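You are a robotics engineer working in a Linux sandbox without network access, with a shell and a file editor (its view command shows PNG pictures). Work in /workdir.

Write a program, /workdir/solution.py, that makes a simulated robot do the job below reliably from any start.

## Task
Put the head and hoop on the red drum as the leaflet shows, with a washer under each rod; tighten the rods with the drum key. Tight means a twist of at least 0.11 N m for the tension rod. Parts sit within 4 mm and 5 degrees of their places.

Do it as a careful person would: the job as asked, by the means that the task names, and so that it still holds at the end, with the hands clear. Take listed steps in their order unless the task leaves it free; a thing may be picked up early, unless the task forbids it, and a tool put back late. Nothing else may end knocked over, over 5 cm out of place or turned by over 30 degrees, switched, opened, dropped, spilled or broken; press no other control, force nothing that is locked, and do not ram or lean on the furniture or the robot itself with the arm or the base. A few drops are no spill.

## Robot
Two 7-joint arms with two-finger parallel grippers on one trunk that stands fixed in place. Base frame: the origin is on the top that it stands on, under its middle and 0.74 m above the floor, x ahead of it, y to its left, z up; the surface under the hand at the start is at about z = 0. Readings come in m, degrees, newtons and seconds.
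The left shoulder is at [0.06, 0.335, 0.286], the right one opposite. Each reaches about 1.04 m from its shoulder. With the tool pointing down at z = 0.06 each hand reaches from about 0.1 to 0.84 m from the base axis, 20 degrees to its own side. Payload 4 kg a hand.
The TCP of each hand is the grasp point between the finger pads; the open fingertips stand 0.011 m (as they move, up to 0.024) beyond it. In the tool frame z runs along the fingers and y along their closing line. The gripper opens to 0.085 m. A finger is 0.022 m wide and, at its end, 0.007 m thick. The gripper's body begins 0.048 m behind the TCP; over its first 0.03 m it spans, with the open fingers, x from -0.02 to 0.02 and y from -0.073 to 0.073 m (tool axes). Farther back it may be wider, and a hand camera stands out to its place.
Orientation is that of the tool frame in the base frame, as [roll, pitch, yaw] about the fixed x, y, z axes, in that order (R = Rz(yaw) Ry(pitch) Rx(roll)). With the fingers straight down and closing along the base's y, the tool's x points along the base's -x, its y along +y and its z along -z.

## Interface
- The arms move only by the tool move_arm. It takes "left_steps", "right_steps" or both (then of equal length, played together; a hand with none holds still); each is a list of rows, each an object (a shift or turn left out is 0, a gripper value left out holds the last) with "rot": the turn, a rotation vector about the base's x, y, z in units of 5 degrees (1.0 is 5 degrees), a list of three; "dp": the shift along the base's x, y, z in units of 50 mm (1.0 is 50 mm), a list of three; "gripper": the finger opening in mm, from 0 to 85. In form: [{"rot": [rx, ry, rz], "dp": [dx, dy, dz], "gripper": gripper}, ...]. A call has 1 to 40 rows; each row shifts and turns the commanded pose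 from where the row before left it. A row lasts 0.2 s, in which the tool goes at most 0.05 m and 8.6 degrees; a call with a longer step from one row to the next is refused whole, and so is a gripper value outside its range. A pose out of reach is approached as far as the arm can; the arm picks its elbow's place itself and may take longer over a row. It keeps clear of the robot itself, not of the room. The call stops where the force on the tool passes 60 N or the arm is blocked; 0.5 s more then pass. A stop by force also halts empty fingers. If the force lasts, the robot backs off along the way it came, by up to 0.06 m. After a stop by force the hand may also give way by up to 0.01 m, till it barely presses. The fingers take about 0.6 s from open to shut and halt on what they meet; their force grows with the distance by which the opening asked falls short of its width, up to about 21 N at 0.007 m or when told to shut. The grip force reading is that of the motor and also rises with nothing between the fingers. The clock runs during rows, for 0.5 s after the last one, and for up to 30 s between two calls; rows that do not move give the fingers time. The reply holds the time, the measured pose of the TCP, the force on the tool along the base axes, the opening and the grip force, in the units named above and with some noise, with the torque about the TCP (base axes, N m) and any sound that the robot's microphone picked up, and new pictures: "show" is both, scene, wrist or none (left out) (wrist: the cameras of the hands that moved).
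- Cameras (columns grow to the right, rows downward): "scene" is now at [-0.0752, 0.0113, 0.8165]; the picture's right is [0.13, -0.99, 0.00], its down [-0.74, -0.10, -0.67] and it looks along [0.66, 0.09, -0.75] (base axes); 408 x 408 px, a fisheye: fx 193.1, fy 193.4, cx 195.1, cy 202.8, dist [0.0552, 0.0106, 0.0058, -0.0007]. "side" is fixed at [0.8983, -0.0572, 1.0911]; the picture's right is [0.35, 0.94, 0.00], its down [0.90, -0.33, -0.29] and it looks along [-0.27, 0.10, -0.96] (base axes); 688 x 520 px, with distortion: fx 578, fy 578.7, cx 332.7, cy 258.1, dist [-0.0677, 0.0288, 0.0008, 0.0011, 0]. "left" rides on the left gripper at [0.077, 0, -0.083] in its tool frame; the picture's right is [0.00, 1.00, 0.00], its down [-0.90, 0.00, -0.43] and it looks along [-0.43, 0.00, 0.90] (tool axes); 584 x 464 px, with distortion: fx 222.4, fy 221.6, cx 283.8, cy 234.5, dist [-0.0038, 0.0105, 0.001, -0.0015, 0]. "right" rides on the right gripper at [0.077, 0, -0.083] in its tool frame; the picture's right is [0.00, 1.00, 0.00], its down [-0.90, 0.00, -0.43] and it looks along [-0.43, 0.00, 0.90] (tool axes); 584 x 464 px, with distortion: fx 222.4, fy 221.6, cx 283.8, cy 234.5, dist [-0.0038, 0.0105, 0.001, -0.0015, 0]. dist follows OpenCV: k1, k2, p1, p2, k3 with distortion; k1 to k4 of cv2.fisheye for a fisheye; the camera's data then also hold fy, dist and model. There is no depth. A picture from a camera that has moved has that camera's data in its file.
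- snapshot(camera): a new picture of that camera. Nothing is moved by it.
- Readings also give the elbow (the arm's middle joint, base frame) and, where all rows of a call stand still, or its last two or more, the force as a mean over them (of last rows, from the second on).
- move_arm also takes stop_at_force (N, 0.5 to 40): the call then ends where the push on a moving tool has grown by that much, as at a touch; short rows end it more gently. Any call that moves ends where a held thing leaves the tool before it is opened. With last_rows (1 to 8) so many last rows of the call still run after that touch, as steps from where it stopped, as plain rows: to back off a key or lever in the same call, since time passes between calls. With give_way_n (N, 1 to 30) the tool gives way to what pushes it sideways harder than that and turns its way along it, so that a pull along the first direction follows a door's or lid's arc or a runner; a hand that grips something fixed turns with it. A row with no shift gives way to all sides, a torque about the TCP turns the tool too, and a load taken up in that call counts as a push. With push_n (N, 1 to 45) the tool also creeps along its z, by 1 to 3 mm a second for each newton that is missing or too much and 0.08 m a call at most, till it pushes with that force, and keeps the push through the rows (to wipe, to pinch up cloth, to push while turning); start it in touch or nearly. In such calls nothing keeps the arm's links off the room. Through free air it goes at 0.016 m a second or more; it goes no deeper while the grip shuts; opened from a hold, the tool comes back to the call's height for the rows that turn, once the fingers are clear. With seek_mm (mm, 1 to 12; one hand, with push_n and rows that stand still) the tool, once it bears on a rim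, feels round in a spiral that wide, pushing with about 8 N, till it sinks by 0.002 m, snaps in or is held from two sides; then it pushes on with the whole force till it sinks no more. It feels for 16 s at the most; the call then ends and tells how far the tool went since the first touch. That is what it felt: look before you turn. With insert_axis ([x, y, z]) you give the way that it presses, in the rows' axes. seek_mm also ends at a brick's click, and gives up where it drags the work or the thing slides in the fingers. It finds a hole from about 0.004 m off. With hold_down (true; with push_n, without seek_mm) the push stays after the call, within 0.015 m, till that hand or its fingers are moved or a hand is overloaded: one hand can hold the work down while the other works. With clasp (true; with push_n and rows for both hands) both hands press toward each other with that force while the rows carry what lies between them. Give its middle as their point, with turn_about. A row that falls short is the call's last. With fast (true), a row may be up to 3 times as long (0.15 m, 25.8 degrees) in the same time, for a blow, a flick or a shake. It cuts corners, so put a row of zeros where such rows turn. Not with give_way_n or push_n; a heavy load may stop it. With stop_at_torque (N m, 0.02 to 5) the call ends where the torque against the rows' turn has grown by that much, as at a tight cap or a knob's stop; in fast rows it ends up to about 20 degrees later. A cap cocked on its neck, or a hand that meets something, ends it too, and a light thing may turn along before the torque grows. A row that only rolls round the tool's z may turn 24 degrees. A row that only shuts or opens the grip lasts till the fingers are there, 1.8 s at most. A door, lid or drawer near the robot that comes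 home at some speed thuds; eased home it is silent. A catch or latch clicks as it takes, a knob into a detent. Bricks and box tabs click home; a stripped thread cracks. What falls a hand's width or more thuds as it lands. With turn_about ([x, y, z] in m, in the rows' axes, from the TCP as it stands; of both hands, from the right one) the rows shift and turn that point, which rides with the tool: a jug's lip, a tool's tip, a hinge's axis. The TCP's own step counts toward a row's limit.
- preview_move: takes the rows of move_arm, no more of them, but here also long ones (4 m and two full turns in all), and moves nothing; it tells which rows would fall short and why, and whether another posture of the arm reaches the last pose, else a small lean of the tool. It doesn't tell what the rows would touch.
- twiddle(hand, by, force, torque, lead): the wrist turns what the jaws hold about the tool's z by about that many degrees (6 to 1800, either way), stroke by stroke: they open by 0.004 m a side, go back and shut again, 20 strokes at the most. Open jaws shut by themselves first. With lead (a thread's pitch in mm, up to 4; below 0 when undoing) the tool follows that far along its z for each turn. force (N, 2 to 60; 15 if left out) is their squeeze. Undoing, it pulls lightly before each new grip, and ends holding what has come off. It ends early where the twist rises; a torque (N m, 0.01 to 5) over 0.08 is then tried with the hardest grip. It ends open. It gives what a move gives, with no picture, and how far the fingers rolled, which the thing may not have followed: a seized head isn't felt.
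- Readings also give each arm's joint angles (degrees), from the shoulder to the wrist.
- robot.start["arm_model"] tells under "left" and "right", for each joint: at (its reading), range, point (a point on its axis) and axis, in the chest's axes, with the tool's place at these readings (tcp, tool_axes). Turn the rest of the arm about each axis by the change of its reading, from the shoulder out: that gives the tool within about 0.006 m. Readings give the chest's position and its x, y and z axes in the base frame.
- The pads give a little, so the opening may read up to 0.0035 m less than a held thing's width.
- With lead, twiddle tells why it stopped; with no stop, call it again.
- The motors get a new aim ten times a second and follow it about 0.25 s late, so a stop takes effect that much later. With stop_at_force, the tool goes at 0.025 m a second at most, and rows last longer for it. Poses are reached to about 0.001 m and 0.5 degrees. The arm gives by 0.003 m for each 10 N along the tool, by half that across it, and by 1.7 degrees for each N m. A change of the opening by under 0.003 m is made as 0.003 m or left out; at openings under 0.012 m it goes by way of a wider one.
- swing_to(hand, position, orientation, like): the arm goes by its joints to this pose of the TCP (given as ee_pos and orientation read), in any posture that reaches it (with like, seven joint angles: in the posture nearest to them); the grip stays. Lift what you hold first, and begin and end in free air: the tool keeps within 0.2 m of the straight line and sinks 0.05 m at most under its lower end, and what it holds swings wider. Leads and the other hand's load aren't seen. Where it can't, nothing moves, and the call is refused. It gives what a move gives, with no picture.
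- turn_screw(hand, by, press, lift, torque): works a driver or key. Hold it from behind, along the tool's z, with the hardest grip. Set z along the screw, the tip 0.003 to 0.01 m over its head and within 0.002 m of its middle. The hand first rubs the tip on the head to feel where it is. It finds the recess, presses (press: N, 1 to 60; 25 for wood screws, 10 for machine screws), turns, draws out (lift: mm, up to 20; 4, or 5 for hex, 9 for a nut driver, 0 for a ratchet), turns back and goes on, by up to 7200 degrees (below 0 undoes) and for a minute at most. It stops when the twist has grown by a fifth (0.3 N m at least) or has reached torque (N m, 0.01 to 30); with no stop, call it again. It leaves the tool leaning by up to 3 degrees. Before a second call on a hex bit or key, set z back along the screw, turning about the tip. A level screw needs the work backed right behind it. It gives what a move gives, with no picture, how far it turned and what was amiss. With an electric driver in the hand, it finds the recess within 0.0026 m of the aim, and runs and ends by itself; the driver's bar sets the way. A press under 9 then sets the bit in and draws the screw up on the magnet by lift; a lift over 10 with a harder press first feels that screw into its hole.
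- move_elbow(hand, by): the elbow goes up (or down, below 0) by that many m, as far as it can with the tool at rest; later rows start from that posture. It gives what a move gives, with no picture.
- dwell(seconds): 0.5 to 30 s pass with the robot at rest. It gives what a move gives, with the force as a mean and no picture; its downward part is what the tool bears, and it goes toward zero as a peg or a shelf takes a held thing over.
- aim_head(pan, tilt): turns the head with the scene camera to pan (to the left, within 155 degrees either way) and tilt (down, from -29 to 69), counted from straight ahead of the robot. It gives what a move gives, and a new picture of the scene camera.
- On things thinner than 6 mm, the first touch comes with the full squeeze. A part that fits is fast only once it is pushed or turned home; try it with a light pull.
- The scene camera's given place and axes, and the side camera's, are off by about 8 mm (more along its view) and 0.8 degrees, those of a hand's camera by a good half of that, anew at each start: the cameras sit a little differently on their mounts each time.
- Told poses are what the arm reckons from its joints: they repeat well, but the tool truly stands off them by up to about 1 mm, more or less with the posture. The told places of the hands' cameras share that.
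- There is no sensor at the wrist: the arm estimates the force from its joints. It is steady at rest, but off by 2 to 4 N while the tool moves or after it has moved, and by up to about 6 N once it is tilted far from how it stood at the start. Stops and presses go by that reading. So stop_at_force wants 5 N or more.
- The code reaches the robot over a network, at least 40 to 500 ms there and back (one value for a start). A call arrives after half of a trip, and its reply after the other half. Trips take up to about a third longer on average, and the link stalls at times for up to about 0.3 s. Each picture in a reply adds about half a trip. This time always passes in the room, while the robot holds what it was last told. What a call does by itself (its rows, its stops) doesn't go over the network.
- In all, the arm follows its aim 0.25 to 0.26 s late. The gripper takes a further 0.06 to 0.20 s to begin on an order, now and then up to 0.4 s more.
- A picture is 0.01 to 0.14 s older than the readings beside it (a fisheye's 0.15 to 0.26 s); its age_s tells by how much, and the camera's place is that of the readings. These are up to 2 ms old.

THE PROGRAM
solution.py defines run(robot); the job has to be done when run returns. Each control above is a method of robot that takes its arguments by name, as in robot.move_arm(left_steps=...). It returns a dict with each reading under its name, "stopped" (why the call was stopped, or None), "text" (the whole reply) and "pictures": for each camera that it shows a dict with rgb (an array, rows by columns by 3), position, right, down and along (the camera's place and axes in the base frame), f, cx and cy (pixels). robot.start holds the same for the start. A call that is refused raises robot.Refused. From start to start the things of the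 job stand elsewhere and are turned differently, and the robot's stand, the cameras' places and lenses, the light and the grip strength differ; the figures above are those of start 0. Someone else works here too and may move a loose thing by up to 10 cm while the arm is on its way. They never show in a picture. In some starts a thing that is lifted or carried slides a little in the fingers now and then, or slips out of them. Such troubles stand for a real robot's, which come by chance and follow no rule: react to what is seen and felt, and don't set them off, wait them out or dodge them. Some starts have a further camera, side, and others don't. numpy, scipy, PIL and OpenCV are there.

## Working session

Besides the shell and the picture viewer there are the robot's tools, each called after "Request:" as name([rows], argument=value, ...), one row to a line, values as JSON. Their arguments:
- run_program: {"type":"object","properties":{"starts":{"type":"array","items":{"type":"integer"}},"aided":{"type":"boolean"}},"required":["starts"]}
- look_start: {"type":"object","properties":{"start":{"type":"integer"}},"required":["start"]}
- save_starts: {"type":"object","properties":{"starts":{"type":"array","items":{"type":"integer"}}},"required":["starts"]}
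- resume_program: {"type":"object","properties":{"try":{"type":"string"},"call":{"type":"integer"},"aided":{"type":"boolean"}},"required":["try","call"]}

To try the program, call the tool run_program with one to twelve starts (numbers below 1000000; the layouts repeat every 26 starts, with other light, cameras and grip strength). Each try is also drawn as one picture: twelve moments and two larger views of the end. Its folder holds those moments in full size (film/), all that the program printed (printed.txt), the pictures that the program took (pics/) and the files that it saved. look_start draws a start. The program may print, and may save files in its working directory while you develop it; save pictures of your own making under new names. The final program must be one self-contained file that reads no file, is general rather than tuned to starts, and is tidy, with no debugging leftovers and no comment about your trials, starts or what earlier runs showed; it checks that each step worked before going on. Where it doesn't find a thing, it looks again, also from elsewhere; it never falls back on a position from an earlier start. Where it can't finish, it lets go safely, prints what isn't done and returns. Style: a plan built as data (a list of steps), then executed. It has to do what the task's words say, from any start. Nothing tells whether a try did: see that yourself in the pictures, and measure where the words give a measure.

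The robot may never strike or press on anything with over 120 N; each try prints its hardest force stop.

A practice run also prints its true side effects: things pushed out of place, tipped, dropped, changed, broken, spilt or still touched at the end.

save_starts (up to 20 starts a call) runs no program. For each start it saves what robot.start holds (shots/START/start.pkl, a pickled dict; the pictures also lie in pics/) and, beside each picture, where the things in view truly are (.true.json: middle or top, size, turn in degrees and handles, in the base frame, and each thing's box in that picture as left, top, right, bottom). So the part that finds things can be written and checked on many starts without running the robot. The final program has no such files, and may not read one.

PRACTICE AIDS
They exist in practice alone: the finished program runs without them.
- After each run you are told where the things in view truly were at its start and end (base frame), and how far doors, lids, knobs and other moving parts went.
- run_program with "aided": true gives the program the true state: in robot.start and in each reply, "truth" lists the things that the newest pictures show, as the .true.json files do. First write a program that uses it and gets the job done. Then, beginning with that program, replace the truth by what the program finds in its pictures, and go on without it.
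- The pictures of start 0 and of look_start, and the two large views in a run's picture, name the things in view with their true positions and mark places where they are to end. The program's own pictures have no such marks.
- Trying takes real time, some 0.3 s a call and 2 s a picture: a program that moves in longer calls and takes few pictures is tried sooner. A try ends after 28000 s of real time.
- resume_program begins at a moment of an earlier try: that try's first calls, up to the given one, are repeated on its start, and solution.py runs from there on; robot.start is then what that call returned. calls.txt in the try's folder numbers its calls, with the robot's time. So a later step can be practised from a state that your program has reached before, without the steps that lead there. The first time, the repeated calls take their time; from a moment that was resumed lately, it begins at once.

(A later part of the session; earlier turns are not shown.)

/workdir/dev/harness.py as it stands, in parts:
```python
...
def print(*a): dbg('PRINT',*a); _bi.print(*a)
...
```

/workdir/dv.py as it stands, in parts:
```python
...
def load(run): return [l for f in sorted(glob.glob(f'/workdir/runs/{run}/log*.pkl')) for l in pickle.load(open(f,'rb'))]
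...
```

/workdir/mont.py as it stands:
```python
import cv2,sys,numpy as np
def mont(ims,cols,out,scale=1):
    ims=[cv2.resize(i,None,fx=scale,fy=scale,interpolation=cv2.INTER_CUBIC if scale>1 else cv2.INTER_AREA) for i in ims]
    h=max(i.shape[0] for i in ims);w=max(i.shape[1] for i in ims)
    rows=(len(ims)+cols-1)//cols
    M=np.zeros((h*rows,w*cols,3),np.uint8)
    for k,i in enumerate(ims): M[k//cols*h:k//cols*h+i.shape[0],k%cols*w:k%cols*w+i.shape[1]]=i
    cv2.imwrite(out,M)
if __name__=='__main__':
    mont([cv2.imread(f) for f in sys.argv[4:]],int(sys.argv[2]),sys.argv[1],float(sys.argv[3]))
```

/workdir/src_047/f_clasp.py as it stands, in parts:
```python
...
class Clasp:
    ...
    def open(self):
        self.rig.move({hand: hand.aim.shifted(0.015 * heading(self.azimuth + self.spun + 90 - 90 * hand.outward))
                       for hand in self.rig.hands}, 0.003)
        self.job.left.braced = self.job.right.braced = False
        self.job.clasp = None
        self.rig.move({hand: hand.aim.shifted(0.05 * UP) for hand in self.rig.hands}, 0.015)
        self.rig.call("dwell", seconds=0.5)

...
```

```bash
cd /workdir && cat show.sh summ.sh mk.sh; cat dev/harness.py dev/s10.py; echo ------; cat dev/s15.py; echo -----; cat dev/s17.py
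```

```text
#!/bin/bash
# show.sh run [from] [to] : compact log
f=$(ls -d /workdir/runs/$1* | head -1)/out.txt
awk -v p="${2:-STEP}" -v q="${3:-^NEVER}" '$0~p{f=1} $0~q{f=0} f' $f | grep -vE "^  #[0-9]+ view|= find_ring|TRUE" | sed 's/ Tz[-0-9.]* / /g; s/ q7=[-0-9.]*//g; s/, / /g; s/ t=[0-9.]*//; s/stopped in row.*changed by.*/touch/; s/d(rad tan)=/d/; s/d(rad,tan)=/d/' | cut -c1-${W:-170}
#!/bin/bash
# summ.sh RUN : troubles per start
for d in /workdir/runs/$1_start*; do echo "== ${d##*/} last: $(grep ^STEP $d/out.txt | tail -1)"; grep -E "^PRINT|^GAVEUP|Error|^FAIL" $d/out.txt | cut -c1-150; grep HELD $d/out.txt | awk '{gsub(/[][,]/,""); if ($3*$3+$4*$4+$5*$5>6 || $7>2) print "   ",$0}'; done
#!/bin/bash
# mk.sh [dev files...] : build solution.py
cd /workdir; cat src/*.py "$@" > solution.py; python3 -c "import ast;ast.parse(open('/workdir/solution.py').read())"


# ================= development harness (never part of the final program)
import pickle as _pk, os as _os, time as _time, traceback as _tb, builtins as _bi
_MADE=[0]; _MOST=[1100]; _LONGEST=[4200]; _T0=_time.time()
_OUT=open('out.txt','w'); _VIEWS=[]; _TAG=['']; _N=[0]; _W=[110]; _ROBOT=[None]; _TRUTH=[None]
def dbg(*a):
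    _OUT.write(' '.join(str(x) for x in a)+'\n'); _OUT.flush()
def print(*a): dbg('PRINT',*a); _bi.print(*a)
mm=lambda x:np.round(np.array(x)*1000,1).tolist()
class _Proxy:
    def __init__(s,r): s._r=r; s.start=r.start; s.Refused=r.Refused
    def __getattr__(s,n):
        f=getattr(s._r,n)
        def g(**k):
            _N[0]+=1; _MADE[0]+=1
            if _MADE[0]>_MOST[0] or _time.time()-_T0>_LONGEST[0]: raise RuntimeError('harness limit')
            r=f(**k)
            if r.get('truth') is not None: _TRUTH[0]=r['truth']
            if n!='snapshot':
                hs=[h for h in('left','right') if h+'_steps' in k or k.get('hand')==h or n=='dwell']
                ex=[l for l in r['text'].split('\n') if not l.startswith(('time','left_','right_','chest','head pan','left joints','right joints'))]
                dbg(f"  #{_N[0]} t={r['time']} {n if n!='move_arm' else len(k.get('left_steps') or k.get('right_steps'))}",*[f"{h[0]} {mm(r[h+'_ee_pos'])} {r[h+'_orientation']} F{r[h+'_contact_force']} Tz{r[h+'_ft_torque'][2]} w{r[h+'_grip_width']*1000:.1f} q7={r[h+'_joint angles'][6]}" for h in hs],('>> '+' | '.join(e[:_W[0]] for e in ex)) if ex else '')
            return r
        return g
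_look0=Hand.look
def _look(self):
    v=_look0(self)
    _VIEWS.append(dict(tag=_TAG[0],n=_N[0],cam=self.name,pic=v.picture,at=v.pose.at,axes=v.pose.axes,opening=v.opening,mount=self.mount.copy(),truth=_TRUTH[0]))
    dbg(f'  #{_N[0]} view {len(_VIEWS)-1} {self.name}')
    return v
Hand.look=_look
def _save():
    for k in range(0,len(_VIEWS),40): _pk.dump(_VIEWS[k:k+40],open(f'log{k//40}.pkl','wb'))
def true(name): return [t for t in (_TRUTH[0] or []) if t['name']==name]
def _tr(names=('drum shell','drum head','drum hoop')):
    T=_ROBOT[0].snapshot(camera='scene').get('truth') or []
    dbg('   TRUE',*[f"{t['name'][5:]} {t['centre']} y{t['yaw']} t{t['tilt']};" for t in T if t['name'] in names])
def _trace(name):
    f=globals()[name]
    def g(*a,**k):
        r=f(*a,**k); dbg('   =',name,_fmt(r)); return r
    globals()[name]=g
def _fmt(r):
    if isinstance(r,Spot): return f'Spot({mm(r.at)},{r.yaw:.2f},{np.round(r.tilt,2).tolist()})'
    if isinstance(r,tuple): return '('+', '.join(_fmt(x) for x in r)+')'
    if isinstance(r,np.ndarray): return str(mm(r))
    if isinstance(r,float): return f'{r:.4g}'
    return str(r)
for _n in ('find_ring','find_shell','find_turn','refit_hoop','find_hoop','find_leaflet','find_rack','solve_mount','choose_clasp','with_ears','resting_hoop'): _trace(_n)
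def _dump(job,index):
    rig=job.rig; robot=rig.robot; rig.robot=None; rd=rig.readings; rig.readings={k:v for k,v in rd.items() if k!='pictures'}
    import copyreg
    try: _pk.dump(_flat(job),open(f'state_{index:02d}_{_N[0]}.pkl','wb'))
    finally: rig.robot=robot; rig.readings=rd
def _flat(o):
    if isinstance(o,Hand): return ('Hand',o.name)
    if isinstance(o,Job): return dict(job={k:_flat(v) for k,v in vars(o).items() if k not in('rig','left','right')},hands={h.name:{k:_flat(v) for k,v in vars(h).items() if k!='rig'} for h in o.rig.hands})
    if hasattr(o,'__dataclass_fields__'): return ('DC',type(o).__name__,{k:_flat(v) for k,v in vars(o).items()})
    if isinstance(o,list): return [_flat(x) for x in o]
    if isinstance(o,dict): return {k:_flat(v) for k,v in o.items()}
    return o
def _unflat(o,job):
    if isinstance(o,tuple) and o and isinstance(o[0],str) and o[0]=='Hand': return getattr(job,o[1])
    if isinstance(o,tuple) and o and isinstance(o[0],str) and o[0]=='DC': return globals()[o[1]](**{k:_unflat(v,job) for k,v in o[2].items()})
    if isinstance(o,list): return [_unflat(x,job) for x in o]
    if isinstance(o,dict): return {k:_unflat(v,job) for k,v in o.items()}
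    return o
def _restore(robot,path):
    import glob as _g
    path=_g.glob(path)[0]; st=_pk.load(open(path,'rb')); _N[0]=int(path[:-4].split('_')[-1])
    s0=_pk.load(open('/workdir/shots/0/start.pkl','rb')); robot.start=dict(robot.start); robot.start.setdefault('arm_model',s0['arm_model'])
    job=Job(robot)
    for k,v in st['job'].items(): setattr(job,k,_unflat(v,job))
    for h in job.rig.hands:
        for k,v in st['hands'][h.name].items(): setattr(h,k,_unflat(v,job))
    return job
_locate0=locate
def locate(views,shape,guess,reach=0.005,least=0.25):
    r=_locate0(views,shape,guess,reach,-9)
    m=agreement(views,lambda v:r.put(shape(turn(-r.yaw*UP)@(v.eye-r.at))))
    d=r.at-guess.at
    dbg(f'   = {shape.__name__} {mm(r.at)} d(rad,tan)={mm([d@heading(guess.yaw),d@heading(guess.yaw+90)])} match {m:.2f} view {len(_VIEWS)-1}')
    _VIEWS[-1].setdefault('fits',[]).append((shape.__name__,guess.at,guess.yaw,r.at,m))
    return r if m>least else None
def _small():
    T=_ROBOT[0].snapshot(camera='scene').get('truth') or []
    dbg('   TRUE',*[f"{t['name'].split()[-1]} {t['centre']} y{t['yaw']} t{t['tilt']};" for t in T if t['name'].startswith(('drum','sleeved','tension')) and not (abs(t['centre'][0]-.694)<.002 or abs(t['centre'][0]-.644)<.002 and t['centre'][2]<.06)])
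_flat0=_flat; _unflat0=_unflat
def _flat(o):
    if isinstance(o,Grasp): return ('Grasp',o.hand.name,o.part.name,o.tip)
    return _flat0(o)
def _unflat(o,job):
    if isinstance(o,tuple) and o and isinstance(o[0],str) and o[0]=='Grasp':
        h=getattr(job,o[1]); g=Grasp(h,globals()[o[2].upper()],h.pose.at); g.tip=o[3]; return g
    return _unflat0(o,job)
def _rodtruth(hand,at):
    T=_ROBOT[0].snapshot(camera=hand.name).get('truth') or []
    return [(t['name'][:3],t['centre'],t['yaw'],t['tilt']) for t in T if t['name'] in('tension rod','sleeved washer','drum key') and norm(level(np.array(t['centre'])-at))<0.02]
_thread0=thread_rod
def thread_rod(grasp,axis,side,swing):
    r=_thread0(grasp,axis,side,swing); dbg('THREAD',grasp.hand.name,mm(swing@turn(side*UP))[:2],r,f'z{grasp.foot[2]*1e3:.1f}',_rodtruth(grasp.hand,axis)); return r
_firm0=Grasp.firm
def _firm(self):
    hand=self.hand; P=[]; p0=hand.rig.play; across=hand.aim.axes[:,1]
    def play(*a,**k): r=p0(*a,**k); P.append(hand.pose.at@across); return r
    hand.rig.play=play
    try: r=_firm0(self)
    finally: del hand.rig.play
    dbg('FIRM',f'{(P[0]-P[1])*1e3:.1f}'); return r
Grasp.firm=_firm
_rest0=resting_hoop
def resting_hoop(views,guess):
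    origin, = search(views, HOOP, grid(guess, 0.006, 0.001, guess[2]), 1.0)
    shift, match = fit(views, lambda values, view: placed(HOOP, origin + level(values)), (0, 0), (0.001, 0.001), (0.7,))
    dbg('FLAT',mm(origin+level(shift)),f'{match:.2f}'); return _rest0(views,guess)
_release0=Strokes.release
def _release(self):
    w=self.hand.opening; t=_release0(self); dbg('TWIST',f'{self.rod.turned:.0f} {t:.2f} w{w*1000:.1f}'); return t
Strokes.release=_release
def _go(job,first=0,last=99):
    t0=_time.time()
    try:
        for i,(name,f,*a) in enumerate(PLAN):
            if not first<=i<=last: continue
            _TAG[0]=f.__name__; dbg('STEP',i,name,f'real {_time.time()-t0:.0f} robot {job.rig.readings["time"]}')
            if not attempt(job,name,f,*a): dbg('GAVEUP',name); _wreck(job); give_up(job,PLAN[i:]); break
            if f in(fit_hoop_on,clear_hands) or i==14: _small()
            _dump(job,i)
    except Exception:
        dbg('FAIL',_tb.format_exc())
    _save()
def _wreck(job):
    _TAG[0]='wreck'; _small()
    for h in job.rig.hands: h.look()
def run(robot):
    _MOST[0]=1100; _LONGEST[0]=4200
    robot=_ROBOT[0]=_Proxy(robot); _go(Job(robot))
------
_thread1=thread_rod
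def thread_rod(grasp,axis,side,swing):
    r=_thread1(grasp,axis,side,swing); _small(); return r
def run(robot):
    robot=_ROBOT[0]=_Proxy(robot); _go(Job(robot),0,14)
-----
_bp0=best_place; _LAST=[]; _DOUBT=[False]
def best_place(views,shape,guess,reach):
    r,m=_bp0(views,shape,guess,reach); _LAST.append(m)
    if _DOUBT[0] and shape is washer_on_ear: m=0.0
    return r,m
_ws0=washer_sits
def washer_sits(job,hand,index):
    del _LAST[:]; _DOUBT[0]=_TAG[0]=='put_rod' and index==2 and len(job.rods)==2
    try: r=_ws0(job,hand,index)
    finally: d=_DOUBT[0]; _DOUBT[0]=False
    T=[t['centre'] for t in (_TRUTH[0] or []) if t['name']=='sleeved washer' and norm(np.array(t['centre'])-job.lug(index,0.097))<0.008]
    dbg('SITS',_TAG[0],index,hand.name,r,bool(T),f'{_LAST[0]:.2f} {_LAST[1]:.2f}','forced' if d else ''); return r
def _probe(job,k): washer_sits(job,hand_for_lug(job,ROD,k),k)
def _remove(job,k):
    if int(abs(job.drum.yaw)*10)%3: return
    hand=job.alone(hand_for_lug(job,WASHER,k)); g=seize(job,hand,WASHER,job.washers[k].at,job.station(k)); hand.rise(0.03)
    hand.travel(g.pose(level(job.drum.at,SKIN+0.03)+0.03*heading(job.station(k)),job.station(k)),CRUISE); g.lower(SKIN+0.005); let_go(job); dbg('REMOVED',k)
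PLAN[11:11]=[('remove',_remove,1)]
PLAN[7:7]=[(f'probe {k}',_probe,k) for k in range(4)]
def run(robot):
    _MOST[0]=1200; _LONGEST[0]=4500
    robot=_ROBOT[0]=_Proxy(robot); _go(Job(robot),0,19)
```

```bash
cd /workdir && ls runs | tail -20; grep -n "STEP\|: " runs/060_start77/printed.txt | cut -c1-170 | tail -80
```

```text
049_start63
049_start70
050_start70
051_start70
052_start70
053_start70
054_start70
055_start70
056_start70
057_start70
058_start70
059_start70
060_start74
060_start75
060_start76
060_start77
060_start78
060_start79
060_start80
060_start81
1:put rod 3 into its lug: a part slipped from the fingers
2:put rod 3 into its lug: the rod did not go in
3:put rod 3 into its lug: a part slipped from the fingers
4:put rod 3 into its lug: the washer was not found
5:Not done: put rod 3 into its lug; put rod 4 into its lug; run rod 1 down; run rod 2 down; run rod 3 down; run rod 4 down; tighten rod 4; tighten rod 2; tighten rod 1; t
```

```bash
cd /workdir && W=220 ./show.sh 060_start77 "STEP 18 " | head -150
```

```text
STEP 18 put rod 3 into its lug real 1266 robot 676.7
  #392 23 l [450.3 419.7 281.1] [180.0 0.1 0.1] F[0.4 -1.6 -1.9] w16.0 
  #393 23 r [448.0 -149.5 146.2] [-179.9 -9.5 -129.9] F[-0.4 0.3 0.7] w39.9 
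  #395 5 r [456.6 -134.9 143.3] [-179.9 -9.5 -129.9] F[0.1 -1.5 1.5] w26.0 
  #396 4 r [456.8 -134.7 129.6] [-179.9 -9.5 -129.9] F[-0.8 1.7 -2.5] w25.6 
  #397 5 r [457.3 -134.6 121.0] [-179.9 -9.5 -129.9] F[-0.6 0.1 -0.2] w25.6 
  #398 1 r [457.3 -134.6 121.0] [-179.9 -9.5 -129.9] F[-0.5 0.4 -0.2] w16.4 
  #399 1 r [457.3 -134.6 121.0] [-179.9 -9.5 -129.9] F[-0.3 0.2 -0.2] w24.8 
  #400 3 r [456.8 -134.3 151.3] [-179.9 -9.4 -129.9] F[-0.2 -0.1 -1.4] w24.8 
SITS put_rod 2 right True True 0.21 0.43 forced
  #401 22 r [449.9 -420.0 279.4] [-180.0 0.5 0.2] F[-0.5 0.1 -0.7] w24.8 
  #402 20 l [693.9 58.1 100.7] [-179.8 -10.0 -0.2] F[0.1 -0.3 -0.7] w19.9 
   = racked_rod [693.8 58.1 0.0] d[-0.7 -0.3] match 0.51 view 81
  #404 4 l [692.7 58.2 84.9] [-179.8 -10.0 -0.2] F[-0.1 -1.1 -0.4] w19.9 
  #405 5 l [692.4 57.2 77.3] [-179.8 -9.9 -0.2] F[0.7 0.9 0.3] w19.9 
  #406 1 l [692.3 57.4 77.0] [-179.8 -10.0 -0.2] F[0.2 0.6 -0.2] w5.3 
  #407 8 l [692.9 57.6 110.5] [-179.8 -10.0 -0.2] F[-0.5 0.2 -3.1] w0.0 >> stopped in row 7 (left hand): the held thing left the tool; the commanded pose is now the measured one
PRINT put rod 3 into its lug: a part slipped from the fingers
  #408 1 l [693.0 57.6 110.5] [-179.8 -10.0 -0.2] F[-0.4 0.1 -3.2] w16.0 
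  #409 4 l [693.1 57.5 140.8] [-179.8 -10.0 -0.2] F[-0.4 1.2 -2.0] w16.0 
  #410 1 l [693.0 57.6 140.4] [-179.8 -10.0 -0.2] F[-0.4 0.9 -1.9] w23.9 
  #411 7 l [692.4 57.7 210.5] [-179.8 -10.0 -0.2] F[0.5 0.2 -2.4] w23.9 r [449.9 -419.9 279.4] [-180.0 0.5 0.2] F[-0.4 -0.1 -1.3] w24.8 
  #412 14 l [450.2 420.1 279.1] [-179.9 -0.1 -0.1] F[0.5 -1.2 -1.4] w23.9 
  #413 15 r [428.4 -11.5 331.8] [180.0 -25.5 19.8] F[0.2 1.1 -0.1] w24.8 
  #415 9 r [518.7 -86.0 226.5] [179.9 -25.5 66.7] F[0.2 0.2 -1.2] w24.8 
  #417 14 r [491.4 -29.1 227.4] [179.7 -25.5 -13.4] F[-0.9 0.6 -0.3] w24.8 
   = find_turn (49.07 0.2088)
  #419 19 r [540.7 -58.1 187.2] [179.8 0.1 101.6] F[-0.2 -0.9 0.4] w24.8 
  #421 24 r [524.1 -31.3 188.7] [-179.9 0.0 -38.4] F[0.0 -0.2 -0.5] w24.8 
FLAT [537.5 -41.0 84.7] 0.60
   = resting_hoop Spot([537.5 -41.0 84.7],0.00,[0.0 0.0])
   = find_turn (48.88 0.278)
   = with_ears Spot([537.5 -41.0 84.7],48.88,[0.0 0.0])
  #423 20 r [444.8 -148.6 146.3] [-180.0 -10.0 -130.7] F[-1.1 -1.1 0.5] w39.9 
  #425 5 r [456.9 -133.2 143.1] [-180.0 -10.0 -130.7] F[-0.8 1.7 0.7] w26.0 
  #426 4 r [456.4 -133.5 129.0] [-180.0 -10.0 -130.7] F[-0.9 0.3 -0.3] w26.0 
  #427 4 r [456.2 -133.8 122.0] [-180.0 -10.0 -130.7] F[-0.9 -0.5 -0.4] w26.0 
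  #428 1 r [456.1 -133.9 122.0] [-180.0 -10.0 -130.7] F[-1.0 -0.5 -0.4] w16.8 
  #429 1 r [456.1 -133.9 122.0] [-180.0 -10.0 -130.7] F[-0.9 -0.5 -0.4] w25.6 
  #430 3 r [456.4 -133.6 152.5] [-180.0 -10.0 -130.7] F[-2.1 -0.4 -1.9] w25.6 
SITS put_rod 2 right True True 0.35 0.40 forced
  #431 22 r [449.5 -421.1 279.9] [179.9 0.1 0.0] F[0.1 1.7 -0.5] w25.6 
  #432 20 l [693.7 58.8 98.7] [-180.0 -10.0 -0.1] F[-1.2 -0.7 -1.7] w19.9 
   = racked_rod [693.5 57.9 0.0] d[-1.1 -0.5] match 0.50 view 88
  #434 4 l [692.3 57.7 84.7] [-180.0 -10.0 -0.1] F[-0.4 0.5 -1.5] w19.9 
  #435 4 l [692.6 57.4 77.3] [-180.0 -10.0 -0.1] F[0.0 0.5 -0.6] w19.9 
  #436 1 l [692.5 57.4 77.1] [-180.0 -10.0 -0.1] F[0.0 0.5 -0.6] w5.3 
  #437 8 l [692.8 57.5 121.6] [-180.0 -10.0 -0.1] F[1.0 0.6 -3.1] w5.3 
  #438 25 l [472.9 -115.6 203.7] [-179.8 -10.1 -130.9] F[-0.8 1.1 -0.2] w5.3 
  #440 3 l [458.0 -132.7 203.6] [179.8 -9.9 -130.7] F[-0.3 0.4 -1.9] w5.3 
   = washer_on_ear [456.8 -132.4 94.0] d[-0.6 -0.4] match 0.27 view 90
  #442 4 l [457.8 -131.3 186.9] [179.8 -9.9 -130.7] F[-1.1 -0.7 -1.6] w5.3 
  #443 3 l [458.1 -132.6 186.7] [179.8 -9.9 -130.8] F[-0.8 1.5 -0.9] w5.3 
  #444 3 l [457.1 -131.5 185.7] [179.8 -9.9 -130.7] F[0.3 -0.1 -2.2] w5.3 
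  #445 19 l [457.1 -132.4 184.7] [179.8 -9.9 -130.8] F[-1.5 0.5 -1.1] w5.3 >> touch
  #446 1 l [456.6 -131.3 191.1] [179.8 -9.9 -130.8] F[-1.0 0.4 -3.2] w5.3 
  #447 3 l [456.6 -134.3 186.7] [-179.9 -10.3 -130.8] F[-0.8 0.4 -1.7] w5.3 
  #448 3 l [456.5 -133.0 186.5] [-179.9 -10.3 -130.8] F[-2.2 -0.1 -1.1] w5.3 
  #449 19 l [456.2 -133.2 183.9] [-179.9 -10.3 -130.8] F[-0.8 -1.7 0.7] w5.3 >> touch
  #450 1 l [456.6 -132.8 190.7] [-179.8 -10.3 -130.8] F[-0.2 -0.3 -3.4] w5.3 
  #451 3 l [459.0 -130.0 186.4] [-179.9 -9.8 -131.1] F[1.2 0.2 -0.7] w5.3 
  #452 3 l [458.9 -130.1 186.1] [-179.9 -9.8 -131.1] F[-0.6 0.3 -1.4] w5.3 
  #453 19 l [459.1 -130.8 184.7] [-179.9 -9.7 -131.1] F[0.4 1.3 -1.8] w5.7 >> touch
  #454 1 l [458.8 -130.0 191.1] [-179.9 -9.8 -131.1] F[-0.1 1.9 -2.5] w5.7 
  #455 3 l [454.6 -135.0 186.2] [179.8 -10.1 -131.0] F[0.7 0.2 -1.7] w5.3 
  #456 3 l [454.6 -135.0 185.9] [179.8 -10.1 -131.0] F[-0.5 -0.2 -0.6] w5.3 
  #457 3 l [454.9 -134.9 185.9] [179.8 -10.1 -131.0] F[-0.5 0.3 -1.7] w5.3 
  #458 19 l [454.5 -135.4 182.5] [179.9 -10.3 -131.1] F[-1.4 0.8 -0.9] w5.3 >> touch
  #459 1 l [455.2 -134.6 189.6] [179.9 -10.3 -131.1] F[-0.1 -0.8 -2.1] w5.3 
  #460 3 l [459.9 -128.6 185.3] [-179.8 -9.9 -130.7] F[0.2 0.4 -0.3] w5.3 
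  #461 19 l [460.4 -129.0 183.7] [-179.7 -9.9 -130.7] F[0.2 -0.5 -1.9] w5.7 >> touch
  #462 1 l [460.3 -128.4 191.3] [-179.7 -9.9 -130.7] F[-0.2 -0.3 -3.6] w5.7 
PRINT put rod 3 into its lug: the rod did not go in
  #463 2 l [460.2 -128.0 209.5] [-179.7 -9.9 -130.7] F[0.7 0.3 -4.1] w5.7 r [449.6 -420.8 279.9] [179.9 0.1 0.0] F[-0.2 1.9 -0.5] w25.6 
  #464 19 l [449.3 420.8 279.4] [179.9 0.2 -0.3] F[-0.8 -1.2 -2.3] w5.7 
  #465 15 r [428.7 -11.3 332.0] [-179.9 -25.4 20.0] F[-1.4 1.3 -1.4] w25.6 
  #467 9 r [519.4 -85.8 227.4] [179.9 -25.6 66.6] F[-0.3 0.7 -2.9] w25.6 
  #469 14 r [491.1 -29.0 227.4] [-179.8 -25.5 -13.5] F[-0.6 2.0 -1.9] w25.6 
  #471 19 r [542.3 -58.1 188.7] [179.9 0.2 101.5] F[-0.7 0.0 -0.8] w25.6 
  #473 24 r [524.2 -31.2 188.7] [179.9 0.0 -38.3] F[-0.6 0.2 1.6] w25.6 
FLAT [537.6 -41.1 84.7] 0.61
   = resting_hoop Spot([537.6 -41.1 84.7],0.00,[0.0 0.0])
   = find_turn (48.9 0.3019)
   = with_ears Spot([537.6 -41.1 84.7],48.90,[0.0 0.0])
  #475 15 r [448.7 -419.8 281.1] [180.0 -0.2 0.0] F[-0.6 0.3 -0.9] w25.6 
  #476 21 l [472.1 -116.4 203.4] [180.0 -9.7 -131.1] F[-0.1 -0.3 -0.7] w5.3 
  #478 3 l [457.1 -132.5 203.4] [180.0 -9.7 -131.1] F[-1.2 -1.4 -2.6] w5.3 
   = washer_on_ear [457.4 -132.2 94.0] d[-1.2 -0.1] match 0.32 view 97
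  #480 4 l [457.8 -132.3 186.3] [180.0 -9.7 -131.1] F[-1.1 0.0 -1.0] w5.3 
  #481 3 l [457.8 -132.2 186.3] [180.0 -9.7 -131.1] F[-0.1 1.2 -1.0] w5.3 
  #482 19 l [458.1 -133.0 184.1] [180.0 -9.7 -131.1] F[-0.4 -0.2 -0.2] w5.3 >> touch
  #483 1 l [457.5 -131.8 191.3] [180.0 -9.7 -131.1] F[0.6 -0.5 -4.3] w5.3 
  #484 3 l [457.1 -133.3 185.2] [179.6 -10.1 -131.0] F[-0.8 -0.1 -2.6] w5.3 
  #485 19 l [457.4 -134.2 184.2] [179.7 -10.1 -131.0] F[-0.1 -1.1 -0.4] w5.3 >> touch
  #486 1 l [457.2 -133.8 190.8] [179.6 -10.1 -131.0] F[-0.3 -0.6 -1.2] w5.3 
  #487 3 l [459.7 -129.7 185.8] [-180.0 -10.0 -130.7] F[0.1 -0.6 -2.3] w5.3 
  #488 19 l [459.9 -130.0 183.4] [-180.0 -10.1 -130.7] F[-1.2 0.2 -1.6] w5.7 >> touch
  #489 1 l [460.0 -129.9 191.4] [-179.9 -10.0 -130.8] F[0.6 -0.7 -3.1] w5.7 
  #490 3 l [455.1 -134.1 185.5] [-180.0 -10.1 -130.7] F[0.4 -0.5 -2.5] w5.7 
  #491 19 l [455.5 -134.6 183.1] [-180.0 -10.1 -130.7] F[-0.3 -1.0 -0.8] w5.7 >> touch
  #492 1 l [455.2 -134.5 190.1] [-179.9 -10.0 -130.8] F[-0.2 -0.8 -2.7] w5.7 
  #493 3 l [460.5 -127.5 185.8] [-180.0 -10.1 -131.2] F[-1.5 0.1 -1.7] w5.7 
  #494 3 l [460.5 -128.5 186.9] [-179.9 -10.0 -131.3] F[-0.1 -0.1 -2.8] w5.7 
  #495 19 l [460.4 -129.1 170.9] [-180.0 -9.9 -131.2] F[0.6 -0.7 -0.7] w5.3 >> touch
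  #496 5 l [459.7 -136.8 168.8] [-179.0 -9.9 -131.4] F[-1.8 1.2 29.5] w6.1 
  #497 5 l [456.4 -127.8 126.4] [179.2 -10.1 -130.7] F[-0.8 -1.9 -0.8] w0.0 >> heard: thud
  #498 5 l [456.5 -126.6 123.9] [179.1 -10.0 -130.5] F[0.2 -0.8 -3.4] w0.0 >> stopped in row 1 (left hand): the held thing left the tool; the commanded pose is now the measured one
PRINT put rod 3 into its lug: a part slipped from the fingers
  #499 1 l [456.3 -126.7 123.5] [179.0 -10.0 -130.6] F[-0.1 -1.0 -3.6] w16.0 
  #500 3 l [456.0 -126.3 154.5] [179.1 -10.0 -130.6] F[0.3 -1.6 -3.6] w16.0 
  #501 1 l [456.0 -126.2 154.3] [179.0 -10.0 -130.6] F[0.4 -1.6 -3.6] w23.9 
  #502 6 l [455.6 -126.5 209.8] [179.1 -10.0 -130.6] F[1.1 -0.5 -3.6] w23.9 r [449.0 -419.6 281.0] [180.0 -0.2 0.0] F[1.0 2.0 -0.9] w25.6 
  #503 19 l [449.4 421.0 279.7] [-179.9 -0.1 -0.1] F[-1.6 -1.5 -0.3] w23.9 
  #504 15 r [427.5 -11.6 331.6] [179.9 -25.4 19.9] F[-0.9 1.6 -1.3] w25.6 
  #506 9 r [519.3 -86.1 226.5] [179.9 -25.5 66.4] F[1.2 -0.4 0.6] w25.6 
  #508 14 r [492.3 -29.7 226.9] [-180.0 -25.8 -13.4] F[-0.7 1.3 -1.5] w25.6 
  #510 19 r [541.2 -58.3 188.9] [-180.0 -0.1 101.5] F[-0.8 0.4 -0.3] w25.6 
  #512 24 r [524.8 -31.5 188.4] [179.8 0.0 -38.6] F[-1.1 0.1 -2.1] w25.6 
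FLAT [538.6 -40.8 84.7] 0.61
   = resting_hoop Spot([538.6 -40.8 84.7],0.00,[0.0 0.0])
   = find_turn (49.04 0.3648)
   = with_ears Spot([538.6 -40.8 84.7],49.04,[0.0 0.0])
  #514 20 r [445.4 -148.8 146.1] [-180.0 -9.9 -131.0] F[-1.3 0.2 -0.8] w40.3 
  #516 5 r [459.9 -132.8 143.8] [-180.0 -9.9 -131.0] F[0.0 0.3 -1.0] w26.5 
  #517 4 r [459.4 -132.3 128.9] [-180.0 -9.9 -131.0] F[-0.5 0.9 -0.2] w26.5 
  #518 4 r [460.0 -132.1 121.6] [-180.0 -9.9 -131.0] F[-2.7 0.4 0.9] w26.5 
  #519 1 r [460.0 -132.1 121.7] [-180.0 -9.9 -131.0] F[-2.8 0.5 0.8] w0.0 
  #520 1 r [460.0 -132.1 121.6] [-180.0 -9.9 -131.0] F[-2.8 0.1 0.8] w26.0 
  #521 3 r [459.6 -132.5 143.5] [-180.0 -9.9 -131.0] F[-0.2 -0.8 -0.4] w26.0 
SITS put_rod 2 right False False 0.28 0.76 forced
  #522 30 r [696.0 -93.3 79.5] [-180.0 -9.9 -0.1] F[0.5 0.2 -1.3] w26.0 
   = washer_shape [700.0 -95.8 30.0] d[6.1 -2.1] match 0.17 view 104
  #524 4 r [647.0 -95.3 95.0] [-179.9 -10.1 -0.9] F[7.3 0.6 -2.5] w25.6 
   = washer_shape [695.5 -97.5 30.0] d[1.6 -3.8] match 0.15 view 105
  #526 6 r [691.5 -92.4 78.5] [-180.0 -10.0 -0.3] F[-1.1 1.1 0.9] w26.0 
  #527 4 r [693.9 -93.3 65.5] [-180.0 -10.0 -0.3] F[-0.9 0.5 0.2] w26.0 
  #528 5 r [694.3 -93.2 57.7] [-180.0 -10.0 -0.3] F[0.9 0.2 -1.0] w26.0 
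  #529 1 r [694.3 -93.2 57.8] [-180.0 -10.0 -0.3] F[1.0 0.4 -0.9] w0.0 
  #530 1 r [694.3 -93.2 57.8] [-180.0 -10.0 -0.3] F[0.9 0.2 -0.9] w26.0 
  #531 3 r [694.1 -93.1 79.5] [-180.0 -10.0 -0.3] F[0.0 0.6 -1.0] w26.0 
  #532 29 r [457.6 -133.6 143.7] [-179.9 -9.9 -131.0] F[-0.2 -0.4 -0.2] w26.0 
   = washer_shape [459.0 -132.8 94.0] d[-1.3 0.5] match 0.10 view 106
  #534 4 r [490.2 -96.0 158.8] [-179.9 -9.9 -131.0] F[-0.4 -0.3 0.0] w26.0 
   = washer_shape [451.9 -132.8 94.0] d[3.3 -4.9] match 0.20 view 107
  #536 6 r [457.5 -134.0 144.4] [-179.9 -9.9 -131.0] F[0.3 2.0 -0.5] w26.0 
  #537 4 r [457.2 -133.7 129.0] [-179.9 -9.9 -130.9] F[-0.6 0.2 0.6] w26.0 
  #538 4 r [456.8 -133.5 126.7] [-179.9 -10.0 -130.9] F[-2.5 2.0 0.3] w26.0 >> touch
  #539 1 r [457.6 -134.1 127.2] [-179.8 -10.0 -131.0] F[-2.4 -1.7 -0.6] w0.0 
  #540 1 r [457.4 -133.4 127.0] [-179.8 -10.0 -130.9] F[-1.5 -0.4 0.4] w25.6 
  #541 3 r [457.4 -133.2 148.5] [-179.8 -10.0 -131.0] F[-2.0 0.9 -0.4] w26.0 
```

```bash
cd /workdir && cat dv.py | head -50; python3 - <<'E'
import pickle,glob,numpy as np
V=[]
for f in sorted(glob.glob('runs/060_start77/log*.pkl')): V+=pickle.load(open(f,'rb'))
print(len(V))
for i in (76,77,81,88,89,90,96,97):
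    v=V[i]; print(i,v['n'],v['cam'],np.round(v['at']*1000,1),v['opening'])
    for t in v['truth'] or []:
        if t['name'] in('tension rod','sleeved washer'): print('    ',t['name'],t['centre'],t['yaw'],t['tilt'])
E
```

```text
# offline helpers
import glob,pickle,time,numpy as np,cv2
from mont import mont
for f in sorted(glob.glob('/workdir/src/[a-y]_*.py')): exec(compile(open(f).read(),f,'exec'))
def rundir(run): return sorted(glob.glob(f'/workdir/runs/{run}*'))[0]
def load(run): return [l for f in sorted(glob.glob(f'/workdir/runs/{run}/log*.pkl')) for l in pickle.load(open(f,'rb'))]
def mkview(l,mount=None):
    h=l['cam']; mount=l['mount'] if mount is None else mount[h] if isinstance(mount,dict) else mount
    if 'state' in l:
        s=l['state']; return View(l['pic'],Pose(np.array(s[h+'_ee_pos']),Rotation.from_euler('xyz',s[h+'_orientation'],degrees=True).as_matrix()),s[h+'_grip_width'],mount)
    return View(l['pic'],Pose(l['at'],l['axes']),l['opening'],mount)
_x=np.load('/workdir/cal0.npy'); M0={'right':_x[:6],'left':_x[6:12]}
def draw(v,outlines=(),S=2,box=None,mask=False,gamma=.8,text=None):
    im=(255*(v.rgb[...,::-1]/255)**gamma).astype(np.uint8)
    if mask: im[v.open_sight<.5]=im[v.open_sight<.5]//2+np.array([0,60,0],np.uint8)
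    x0,y0,x1,y1=box or (0,0,im.shape[1],im.shape[0])
    im=cv2.copyMakeBorder(im,200,200,200,200,cv2.BORDER_CONSTANT)[y0+200:y1+200,x0+200:x1+200]
    im=cv2.resize(im,None,fx=S,fy=S,interpolation=cv2.INTER_CUBIC if S>=1 else cv2.INTER_AREA)
    for k,o in enumerate(outlines):
        for u in v.project(o[:,:3]): cv2.circle(im,tuple(np.round(((u-[x0,y0]+.5)*S-.5)*16).astype(int).tolist()),16 if S>2.5 else 10,[(0,255,0),(0,0,255),(0,255,255),(255,255,0)][k%4],-1,cv2.LINE_AA,4)
    if text: cv2.putText(im,str(text),(3,14),0,.45,(0,255,255),1)
    return im
def box_at(v,p,r): u=np.clip(v.project(np.array(p,float)),0,[583,463]).astype(int); return (int(u[0]-r),int(u[1]-r),int(u[0]+r),int(u[1]+r))
mm=lambda x:np.round(np.array(x)*1000,2).tolist()
def tru(l,name): return [t for t in l['truth'] if t['name']==name]
134
76 344 left [431.7  51.5 145.9] 0.0399
     sleeved washer [0.618, 0.049, 0.097] -133.0 0
     sleeved washer [0.446, 0.04, 0.097] -14.0 0
     sleeved washer [0.455, -0.132, 0.099] -43.0 22
     sleeved washer [0.627, -0.123, 0.099] 10.0 36
     tension rod [0.618, 0.05, 0.09] 138.0 0
     tension rod [0.694, 0.02, 0.03] 90.0 0
     tension rod [0.694, 0.058, 0.03] 90.0 0
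     tension rod [0.694, 0.096, 0.03] 90.0 0
77 346 left [692.6  20.7  98.9] 0.0195
     sleeved washer [0.618, 0.049, 0.097] -133.0 0
     sleeved washer [0.446, 0.04, 0.097] -14.0 0
     sleeved washer [0.455, -0.132, 0.099] -43.0 22
     sleeved washer [0.627, -0.123, 0.099] 10.0 36
     tension rod [0.618, 0.05, 0.09] 138.0 0
     tension rod [0.694, 0.02, 0.03] 90.0 0
     tension rod [0.694, 0.058, 0.03] 90.0 0
     tension rod [0.694, 0.096, 0.03] 90.0 0
81 403 left [693.9  58.1 100.7] 0.0199
     sleeved washer [0.617, 0.051, 0.097] -132.0 0
     sleeved washer [0.445, 0.04, 0.097] 4.0 0
     sleeved washer [0.458, -0.132, 0.101] -99.0 109
     sleeved washer [0.658, -0.093, 0.006] 15.0 41
     tension rod [0.617, 0.051, 0.09] 137.0 0
     tension rod [0.445, 0.04, 0.09] -130.0 0
     tension rod [0.694, 0.058, 0.03] 90.0 0
     tension rod [0.694, 0.096, 0.03] 90.0 0
88 433 left [693.7  58.8  98.7] 0.0199
     sleeved washer [0.617, 0.051, 0.097] -132.0 0
     sleeved washer [0.445, 0.04, 0.097] 4.0 0
     sleeved washer [0.458, -0.133, 0.101] -100.0 109
     sleeved washer [0.658, -0.093, 0.006] 15.0 41
     tension rod [0.617, 0.051, 0.09] 137.0 0
     tension rod [0.445, 0.04, 0.09] -130.0 0
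     tension rod [0.695, 0.058, 0.03] 90.0 1
     tension rod [0.694, 0.096, 0.03] 90.0 0
89 439 left [ 472.9 -115.6  203.7] 0.0053
     sleeved washer [0.617, 0.051, 0.097] -132.0 0
     sleeved washer [0.445, 0.04, 0.097] 4.0 0
     sleeved washer [0.458, -0.133, 0.101] -100.0 109
     sleeved washer [0.658, -0.093, 0.006] 15.0 41
     tension rod [0.617, 0.051, 0.09] 137.0 0
     tension rod [0.445, 0.04, 0.09] -130.0 0
     tension rod [0.472, -0.118, 0.157] -41.0 1
     tension rod [0.694, 0.096, 0.03] 90.0 0
90 441 left [ 458.  -132.7  203.6] 0.0053
     sleeved washer [0.617, 0.051, 0.097] -132.0 0
     sleeved washer [0.445, 0.04, 0.097] 4.0 0
     sleeved washer [0.458, -0.133, 0.101] -100.0 109
     sleeved washer [0.658, -0.093, 0.006] 15.0 41
     tension rod [0.617, 0.051, 0.09] 137.0 0
     tension rod [0.445, 0.04, 0.09] -130.0 0
     tension rod [0.457, -0.134, 0.157] -41.0 1
     tension rod [0.694, 0.096, 0.03] 90.0 0
96 477 left [ 472.1 -116.4  203.4] 0.0053
     sleeved washer [0.617, 0.051, 0.097] -132.0 0
     sleeved washer [0.445, 0.04, 0.097] 4.0 0
     sleeved washer [0.458, -0.133, 0.101] -110.0 117
     sleeved washer [0.658, -0.093, 0.006] 15.0 41
     tension rod [0.617, 0.051, 0.09] 137.0 0
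     tension rod [0.445, 0.04, 0.09] -130.0 0
     tension rod [0.471, -0.117, 0.157] -41.0 2
     tension rod [0.694, 0.096, 0.03] 90.0 0
97 479 left [ 457.1 -132.5  203.4] 0.0053
     sleeved washer [0.617, 0.051, 0.097] -132.0 0
     sleeved washer [0.445, 0.04, 0.097] 4.0 0
     sleeved washer [0.458, -0.133, 0.101] -110.0 117
     sleeved washer [0.658, -0.093, 0.006] 15.0 41
     tension rod [0.617, 0.051, 0.09] 137.0 0
     tension rod [0.445, 0.04, 0.09] -130.0 0
     tension rod [0.456, -0.133, 0.157] -41.0 2
     tension rod [0.694, 0.096, 0.03] 90.0 0
```

```bash
cd /workdir && W=200 ./show.sh 060_start77 "STEP 16 " "STEP 18 " | head -90
```

```text
STEP 16 put rod 1 into its lug real 621 robot 421.8
  #236 21 l [631.3 66.8 146.4] [179.8 -10.2 49.6] F[-0.5 -1.3 0.9] w39.9 
SITS put_rod 0 left True True 0.54 0.45 
  #238 17 l [450.3 420.9 280.7] [179.7 -0.3 -0.2] F[1.1 -2.5 -2.2] w39.9 
  #239 20 r [692.3 -18.9 99.1] [179.6 -10.2 -0.1] F[-1.2 0.8 0.6] w19.9 
   = racked_rod [694.7 -18.7 0.0] d[0.4 -1.1] match 0.43 view 62
  #241 4 r [693.5 -17.3 84.5] [179.6 -10.2 -0.1] F[-1.1 -0.8 -0.3] w19.9 
  #242 3 r [693.5 -18.6 85.4] [179.6 -10.2 -0.1] F[-0.1 1.4 -0.2] w19.9 
  #243 3 r [693.6 -17.5 85.7] [179.6 -10.2 -0.1] F[0.4 0.8 1.1] w19.9 
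  #244 5 r [693.1 -18.1 76.0] [179.6 -10.2 -0.1] F[-1.0 0.1 -0.9] w19.9 
  #245 1 r [693.1 -17.6 76.5] [179.6 -10.2 -0.1] F[-1.7 -0.5 -1.0] w5.3 
  #246 8 r [693.0 -17.6 121.1] [179.6 -10.2 -0.1] F[-0.7 -0.5 -1.2] w5.3 
  #247 16 r [603.9 34.4 204.1] [179.9 -10.2 49.9] F[0.7 0.4 0.8] w5.3 
  #249 3 r [618.5 51.1 204.2] [179.5 -10.0 49.9] F[-1.6 -0.2 -1.3] w5.3 
   = washer_on_ear [619.7 51.6 94.0] d[0.4 -0.5] match 0.57 view 64
  #251 4 r [618.1 51.2 185.2] [179.5 -10.0 50.0] F[1.1 0.2 1.4] w5.3 
  #252 19 r [618.6 51.2 149.2] [179.5 -10.0 50.0] F[1.4 -1.5 -1.6] w5.3 
  #253 3 r [617.9 51.4 145.5] [179.6 -10.0 50.0] F[0.4 0.0 -2.8] w5.3 
  #254 8 r [617.9 51.6 136.0] [179.6 -10.0 50.0] F[1.3 -0.8 -4.8] w5.3 
  #255 3 r [618.7 51.0 137.1] [179.5 -9.9 50.0] F[1.0 -0.4 -0.8] w5.7 
  #256 3 r [617.6 56.2 137.1] [179.6 -10.5 50.0] F[3.9 4.8 -2.2] w5.7 
  #257 1 r [619.3 54.2 137.4] [179.6 -10.5 50.0] F[2.8 6.0 -2.1] w5.7 
FIRM 4.2
  #258 3 r [620.4 53.3 137.3] [179.6 -10.5 50.0] F[4.0 4.2 -1.6] w5.7 
  #259 3 r [617.3 55.6 137.1] [179.6 -10.4 50.0] F[4.6 2.4 -3.1] w5.3 
  #260 1 r [618.4 54.7 136.9] [179.6 -10.4 50.0] F[3.5 4.6 -2.7] w5.3 
FIRM 3.9
THREAD right [0.0 0.0] False z60.4 [('sle' [0.618 0.055 0.1] -123.0 3) ('ten' [0.618 0.055 0.09] 140.0 0)]
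  #262 2 r [617.4 51.8 142.6] [179.6 -10.0 50.0] F[-1.8 1.3 -7.2] w5.3 
  #263 3 r [616.4 52.3 145.1] [-177.7 -10.5 49.5] F[-0.7 -2.2 -8.3] w5.7 
  #264 3 r [620.2 51.3 146.0] [-177.7 -10.7 49.5] F[-1.2 -2.1 -8.2] w5.7 
  #265 3 r [619.3 51.8 147.2] [-177.7 -10.9 49.5] F[-1.3 -0.7 -6.1] w5.7 
  #266 9 r [621.3 54.0 140.8] [-177.8 -11.5 49.5] F[1.0 1.0 -5.3] w5.7 >> a touch in row 7; it went on from row 9
  #267 3 r [622.7 52.9 140.9] [-177.8 -11.4 49.5] F[0.4 0.5 -5.6] w5.7 
  #268 3 r [619.0 56.1 141.3] [-177.8 -11.4 49.5] F[0.2 -0.7 -4.4] w5.7 
  #269 1 r [620.6 54.7 141.2] [-177.8 -11.4 49.5] F[1.3 0.0 -5.5] w5.7 
FIRM 4.9
  #270 3 r [622.2 52.9 141.5] [-177.8 -11.5 49.5] F[0.4 1.0 -6.0] w5.7 
  #271 3 r [618.7 56.0 141.6] [-177.8 -11.4 49.5] F[1.5 1.7 -5.8] w5.7 
  #272 1 r [620.8 54.9 141.0] [-177.8 -11.3 49.5] F[0.8 2.4 -6.5] w5.7 
FIRM 4.7
THREAD right [0.8 2.4] False z64.6 [('sle' [0.62 0.057 0.103] -124.0 2) ('ten' [0.621 0.057 0.093] 139.0 1)]
  #274 1 r [620.3 53.8 143.5] [-177.8 -11.2 49.5] F[0.7 -1.9 -8.2] w5.7 
  #275 4 r [618.9 50.9 151.0] [-178.5 -8.1 49.5] F[3.1 2.4 -2.6] w5.7 
  #276 3 r [619.5 52.2 146.1] [-178.2 -7.7 49.6] F[1.9 2.7 -5.3] w5.7 
  #277 3 r [619.6 51.3 145.5] [-178.2 -7.8 49.5] F[4.8 4.6 -3.5] w5.7 
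  #278 8 r [619.9 52.2 137.4] [-178.2 -8.0 49.5] F[3.8 4.7 -2.4] w5.7 
  #279 3 r [620.4 51.4 137.6] [-178.2 -8.0 49.7] F[2.7 5.0 -2.6] w5.7 
  #280 3 r [618.5 52.4 137.5] [-178.3 -8.1 49.6] F[4.1 3.3 -0.5] w5.7 
  #281 1 r [618.6 52.3 137.5] [-178.2 -8.0 49.7] F[2.1 3.5 -0.2] w5.7 
FIRM 2.1
  #282 3 r [618.9 52.1 137.5] [-178.0 -7.9 49.8] F[-0.3 3.8 0.7] w5.7 
  #283 3 r [618.8 52.1 137.5] [-178.2 -8.0 49.6] F[3.4 2.5 0.2] w5.7 
  #284 1 r [618.8 52.1 137.5] [-178.2 -8.0 49.7] F[2.2 3.1 0.1] w5.7 
FIRM 0.1
THREAD right [-2.0 1.5] True z61.0 [('sle' [0.618 0.053 0.099] -126.0 3) ('ten' [0.618 0.053 0.09] 140.0 0)]
  #286 1 r [618.8 52.0 135.8] [-178.2 -7.2 49.7] F[-0.2 0.8 -1.1] w16.0 
  #287 3 r [617.0 48.1 163.1] [-178.2 -7.3 49.7] F[0.8 0.3 -2.3] w16.0 
STEP 17 put rod 2 into its lug real 862 robot 500.4
  #288 18 r [448.3 -423.0 276.7] [-179.8 0.3 0.0] F[0.0 -1.5 1.4] w16.0 
  #289 24 l [432.5 51.4 146.6] [179.9 -10.3 139.4] F[-1.3 -1.3 -1.4] w39.9 
  #291 5 l [446.6 36.6 144.1] [179.9 -10.3 139.4] F[1.4 -1.5 -1.1] w26.0 
  #292 4 l [446.7 36.1 128.8] [179.9 -10.3 139.4] F[0.2 -0.4 -1.2] w26.0 
  #293 4 l [446.7 36.3 121.2] [179.9 -10.3 139.4] F[-0.1 -0.4 -0.6] w26.0 
  #294 1 l [446.7 36.4 121.2] [179.9 -10.3 139.4] F[-0.1 -0.4 -0.5] w0.0 
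  #295 1 l [446.7 36.4 121.2] [179.9 -10.3 139.4] F[-0.1 -0.5 -0.5] w26.0 
  #296 3 l [446.9 36.3 143.2] [179.9 -10.3 139.4] F[-0.9 -1.8 -2.7] w26.0 
SITS put_rod 1 left False False 0.21 0.70 
  #297 24 l [449.8 421.1 280.9] [179.8 -0.2 -0.3] F[0.3 -1.6 -2.6] w26.0 
  #298 19 r [694.0 -131.5 78.3] [-179.7 -9.5 -0.3] F[-0.1 1.9 -1.9] w26.0 
   = washer_shape [697.7 -135.0 30.0] d[3.9 -3.4] match 0.20 view 66
  #300 4 r [646.8 -134.1 95.4] [-179.8 -9.9 -0.6] F[4.6 -1.3 0.2] w25.6 
   = washer_shape [692.2 -133.4 30.0] d[-1.6 -1.8] match 0.13 view 67
  #302 6 r [691.6 -129.2 78.0] [-179.7 -9.5 -0.3] F[-0.1 -0.9 -0.3] w26.0 
  #303 4 r [694.4 -131.9 65.2] [-179.7 -9.5 -0.3] F[0.2 0.8 0.2] w26.0 
  #304 4 r [694.1 -131.6 57.1] [-179.7 -9.5 -0.3] F[0.2 -1.0 -1.5] w26.0 
  #305 1 r [694.1 -131.6 57.0] [-179.7 -9.5 -0.3] F[0.2 -0.9 -1.4] w0.0 
  #306 1 r [694.1 -131.5 57.0] [-179.7 -9.5 -0.3] F[0.4 -1.1 -1.3] w26.0 
  #307 3 r [694.0 -131.9 79.3] [-179.7 -9.5 -0.3] F[0.3 0.2 -1.5] w26.0 
  #308 18 r [449.8 -420.0 279.7] [-179.7 0.5 0.1] F[-1.0 0.7 1.2] w26.0 
  #309 24 l [448.6 38.1 143.5] [179.8 -10.4 139.7] F[0.2 -1.6 -0.7] w26.0 
   = washer_shape [444.1 42.4 94.0] d[5.3 -1.4] match 0.12 view 68
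  #311 4 l [485.3 5.2 158.2] [179.8 -10.4 139.7] F[-0.7 0.5 -0.6] w26.0 
   = washer_shape [445.3 43.7 94.0] d[5.3 -3.1] match 0.22 view 69
  #313 6 l [447.4 37.6 143.3] [179.8 -10.4 139.6] F[-1.3 -1.1 -0.4] w26.0 
  #314 4 l [446.6 38.2 129.7] [179.8 -10.4 139.6] F[0.5 -0.6 -0.7] w26.0 
  #315 3 l [447.2 38.2 129.1] [179.8 -10.4 139.6] F[0.2 -0.4 -0.5] w26.0 
  #316 4 l [446.8 37.7 121.5] [179.8 -10.4 139.6] F[0.8 -0.8 -1.0] w26.0 
  #317 1 l [446.9 37.8 121.6] [179.8 -10.4 139.6] F[0.8 -0.7 -1.1] w0.0 
  #318 1 l [446.9 37.8 121.6] [179.8 -10.4 139.6] F[0.8 -0.8 -1.0] w26.0 
```

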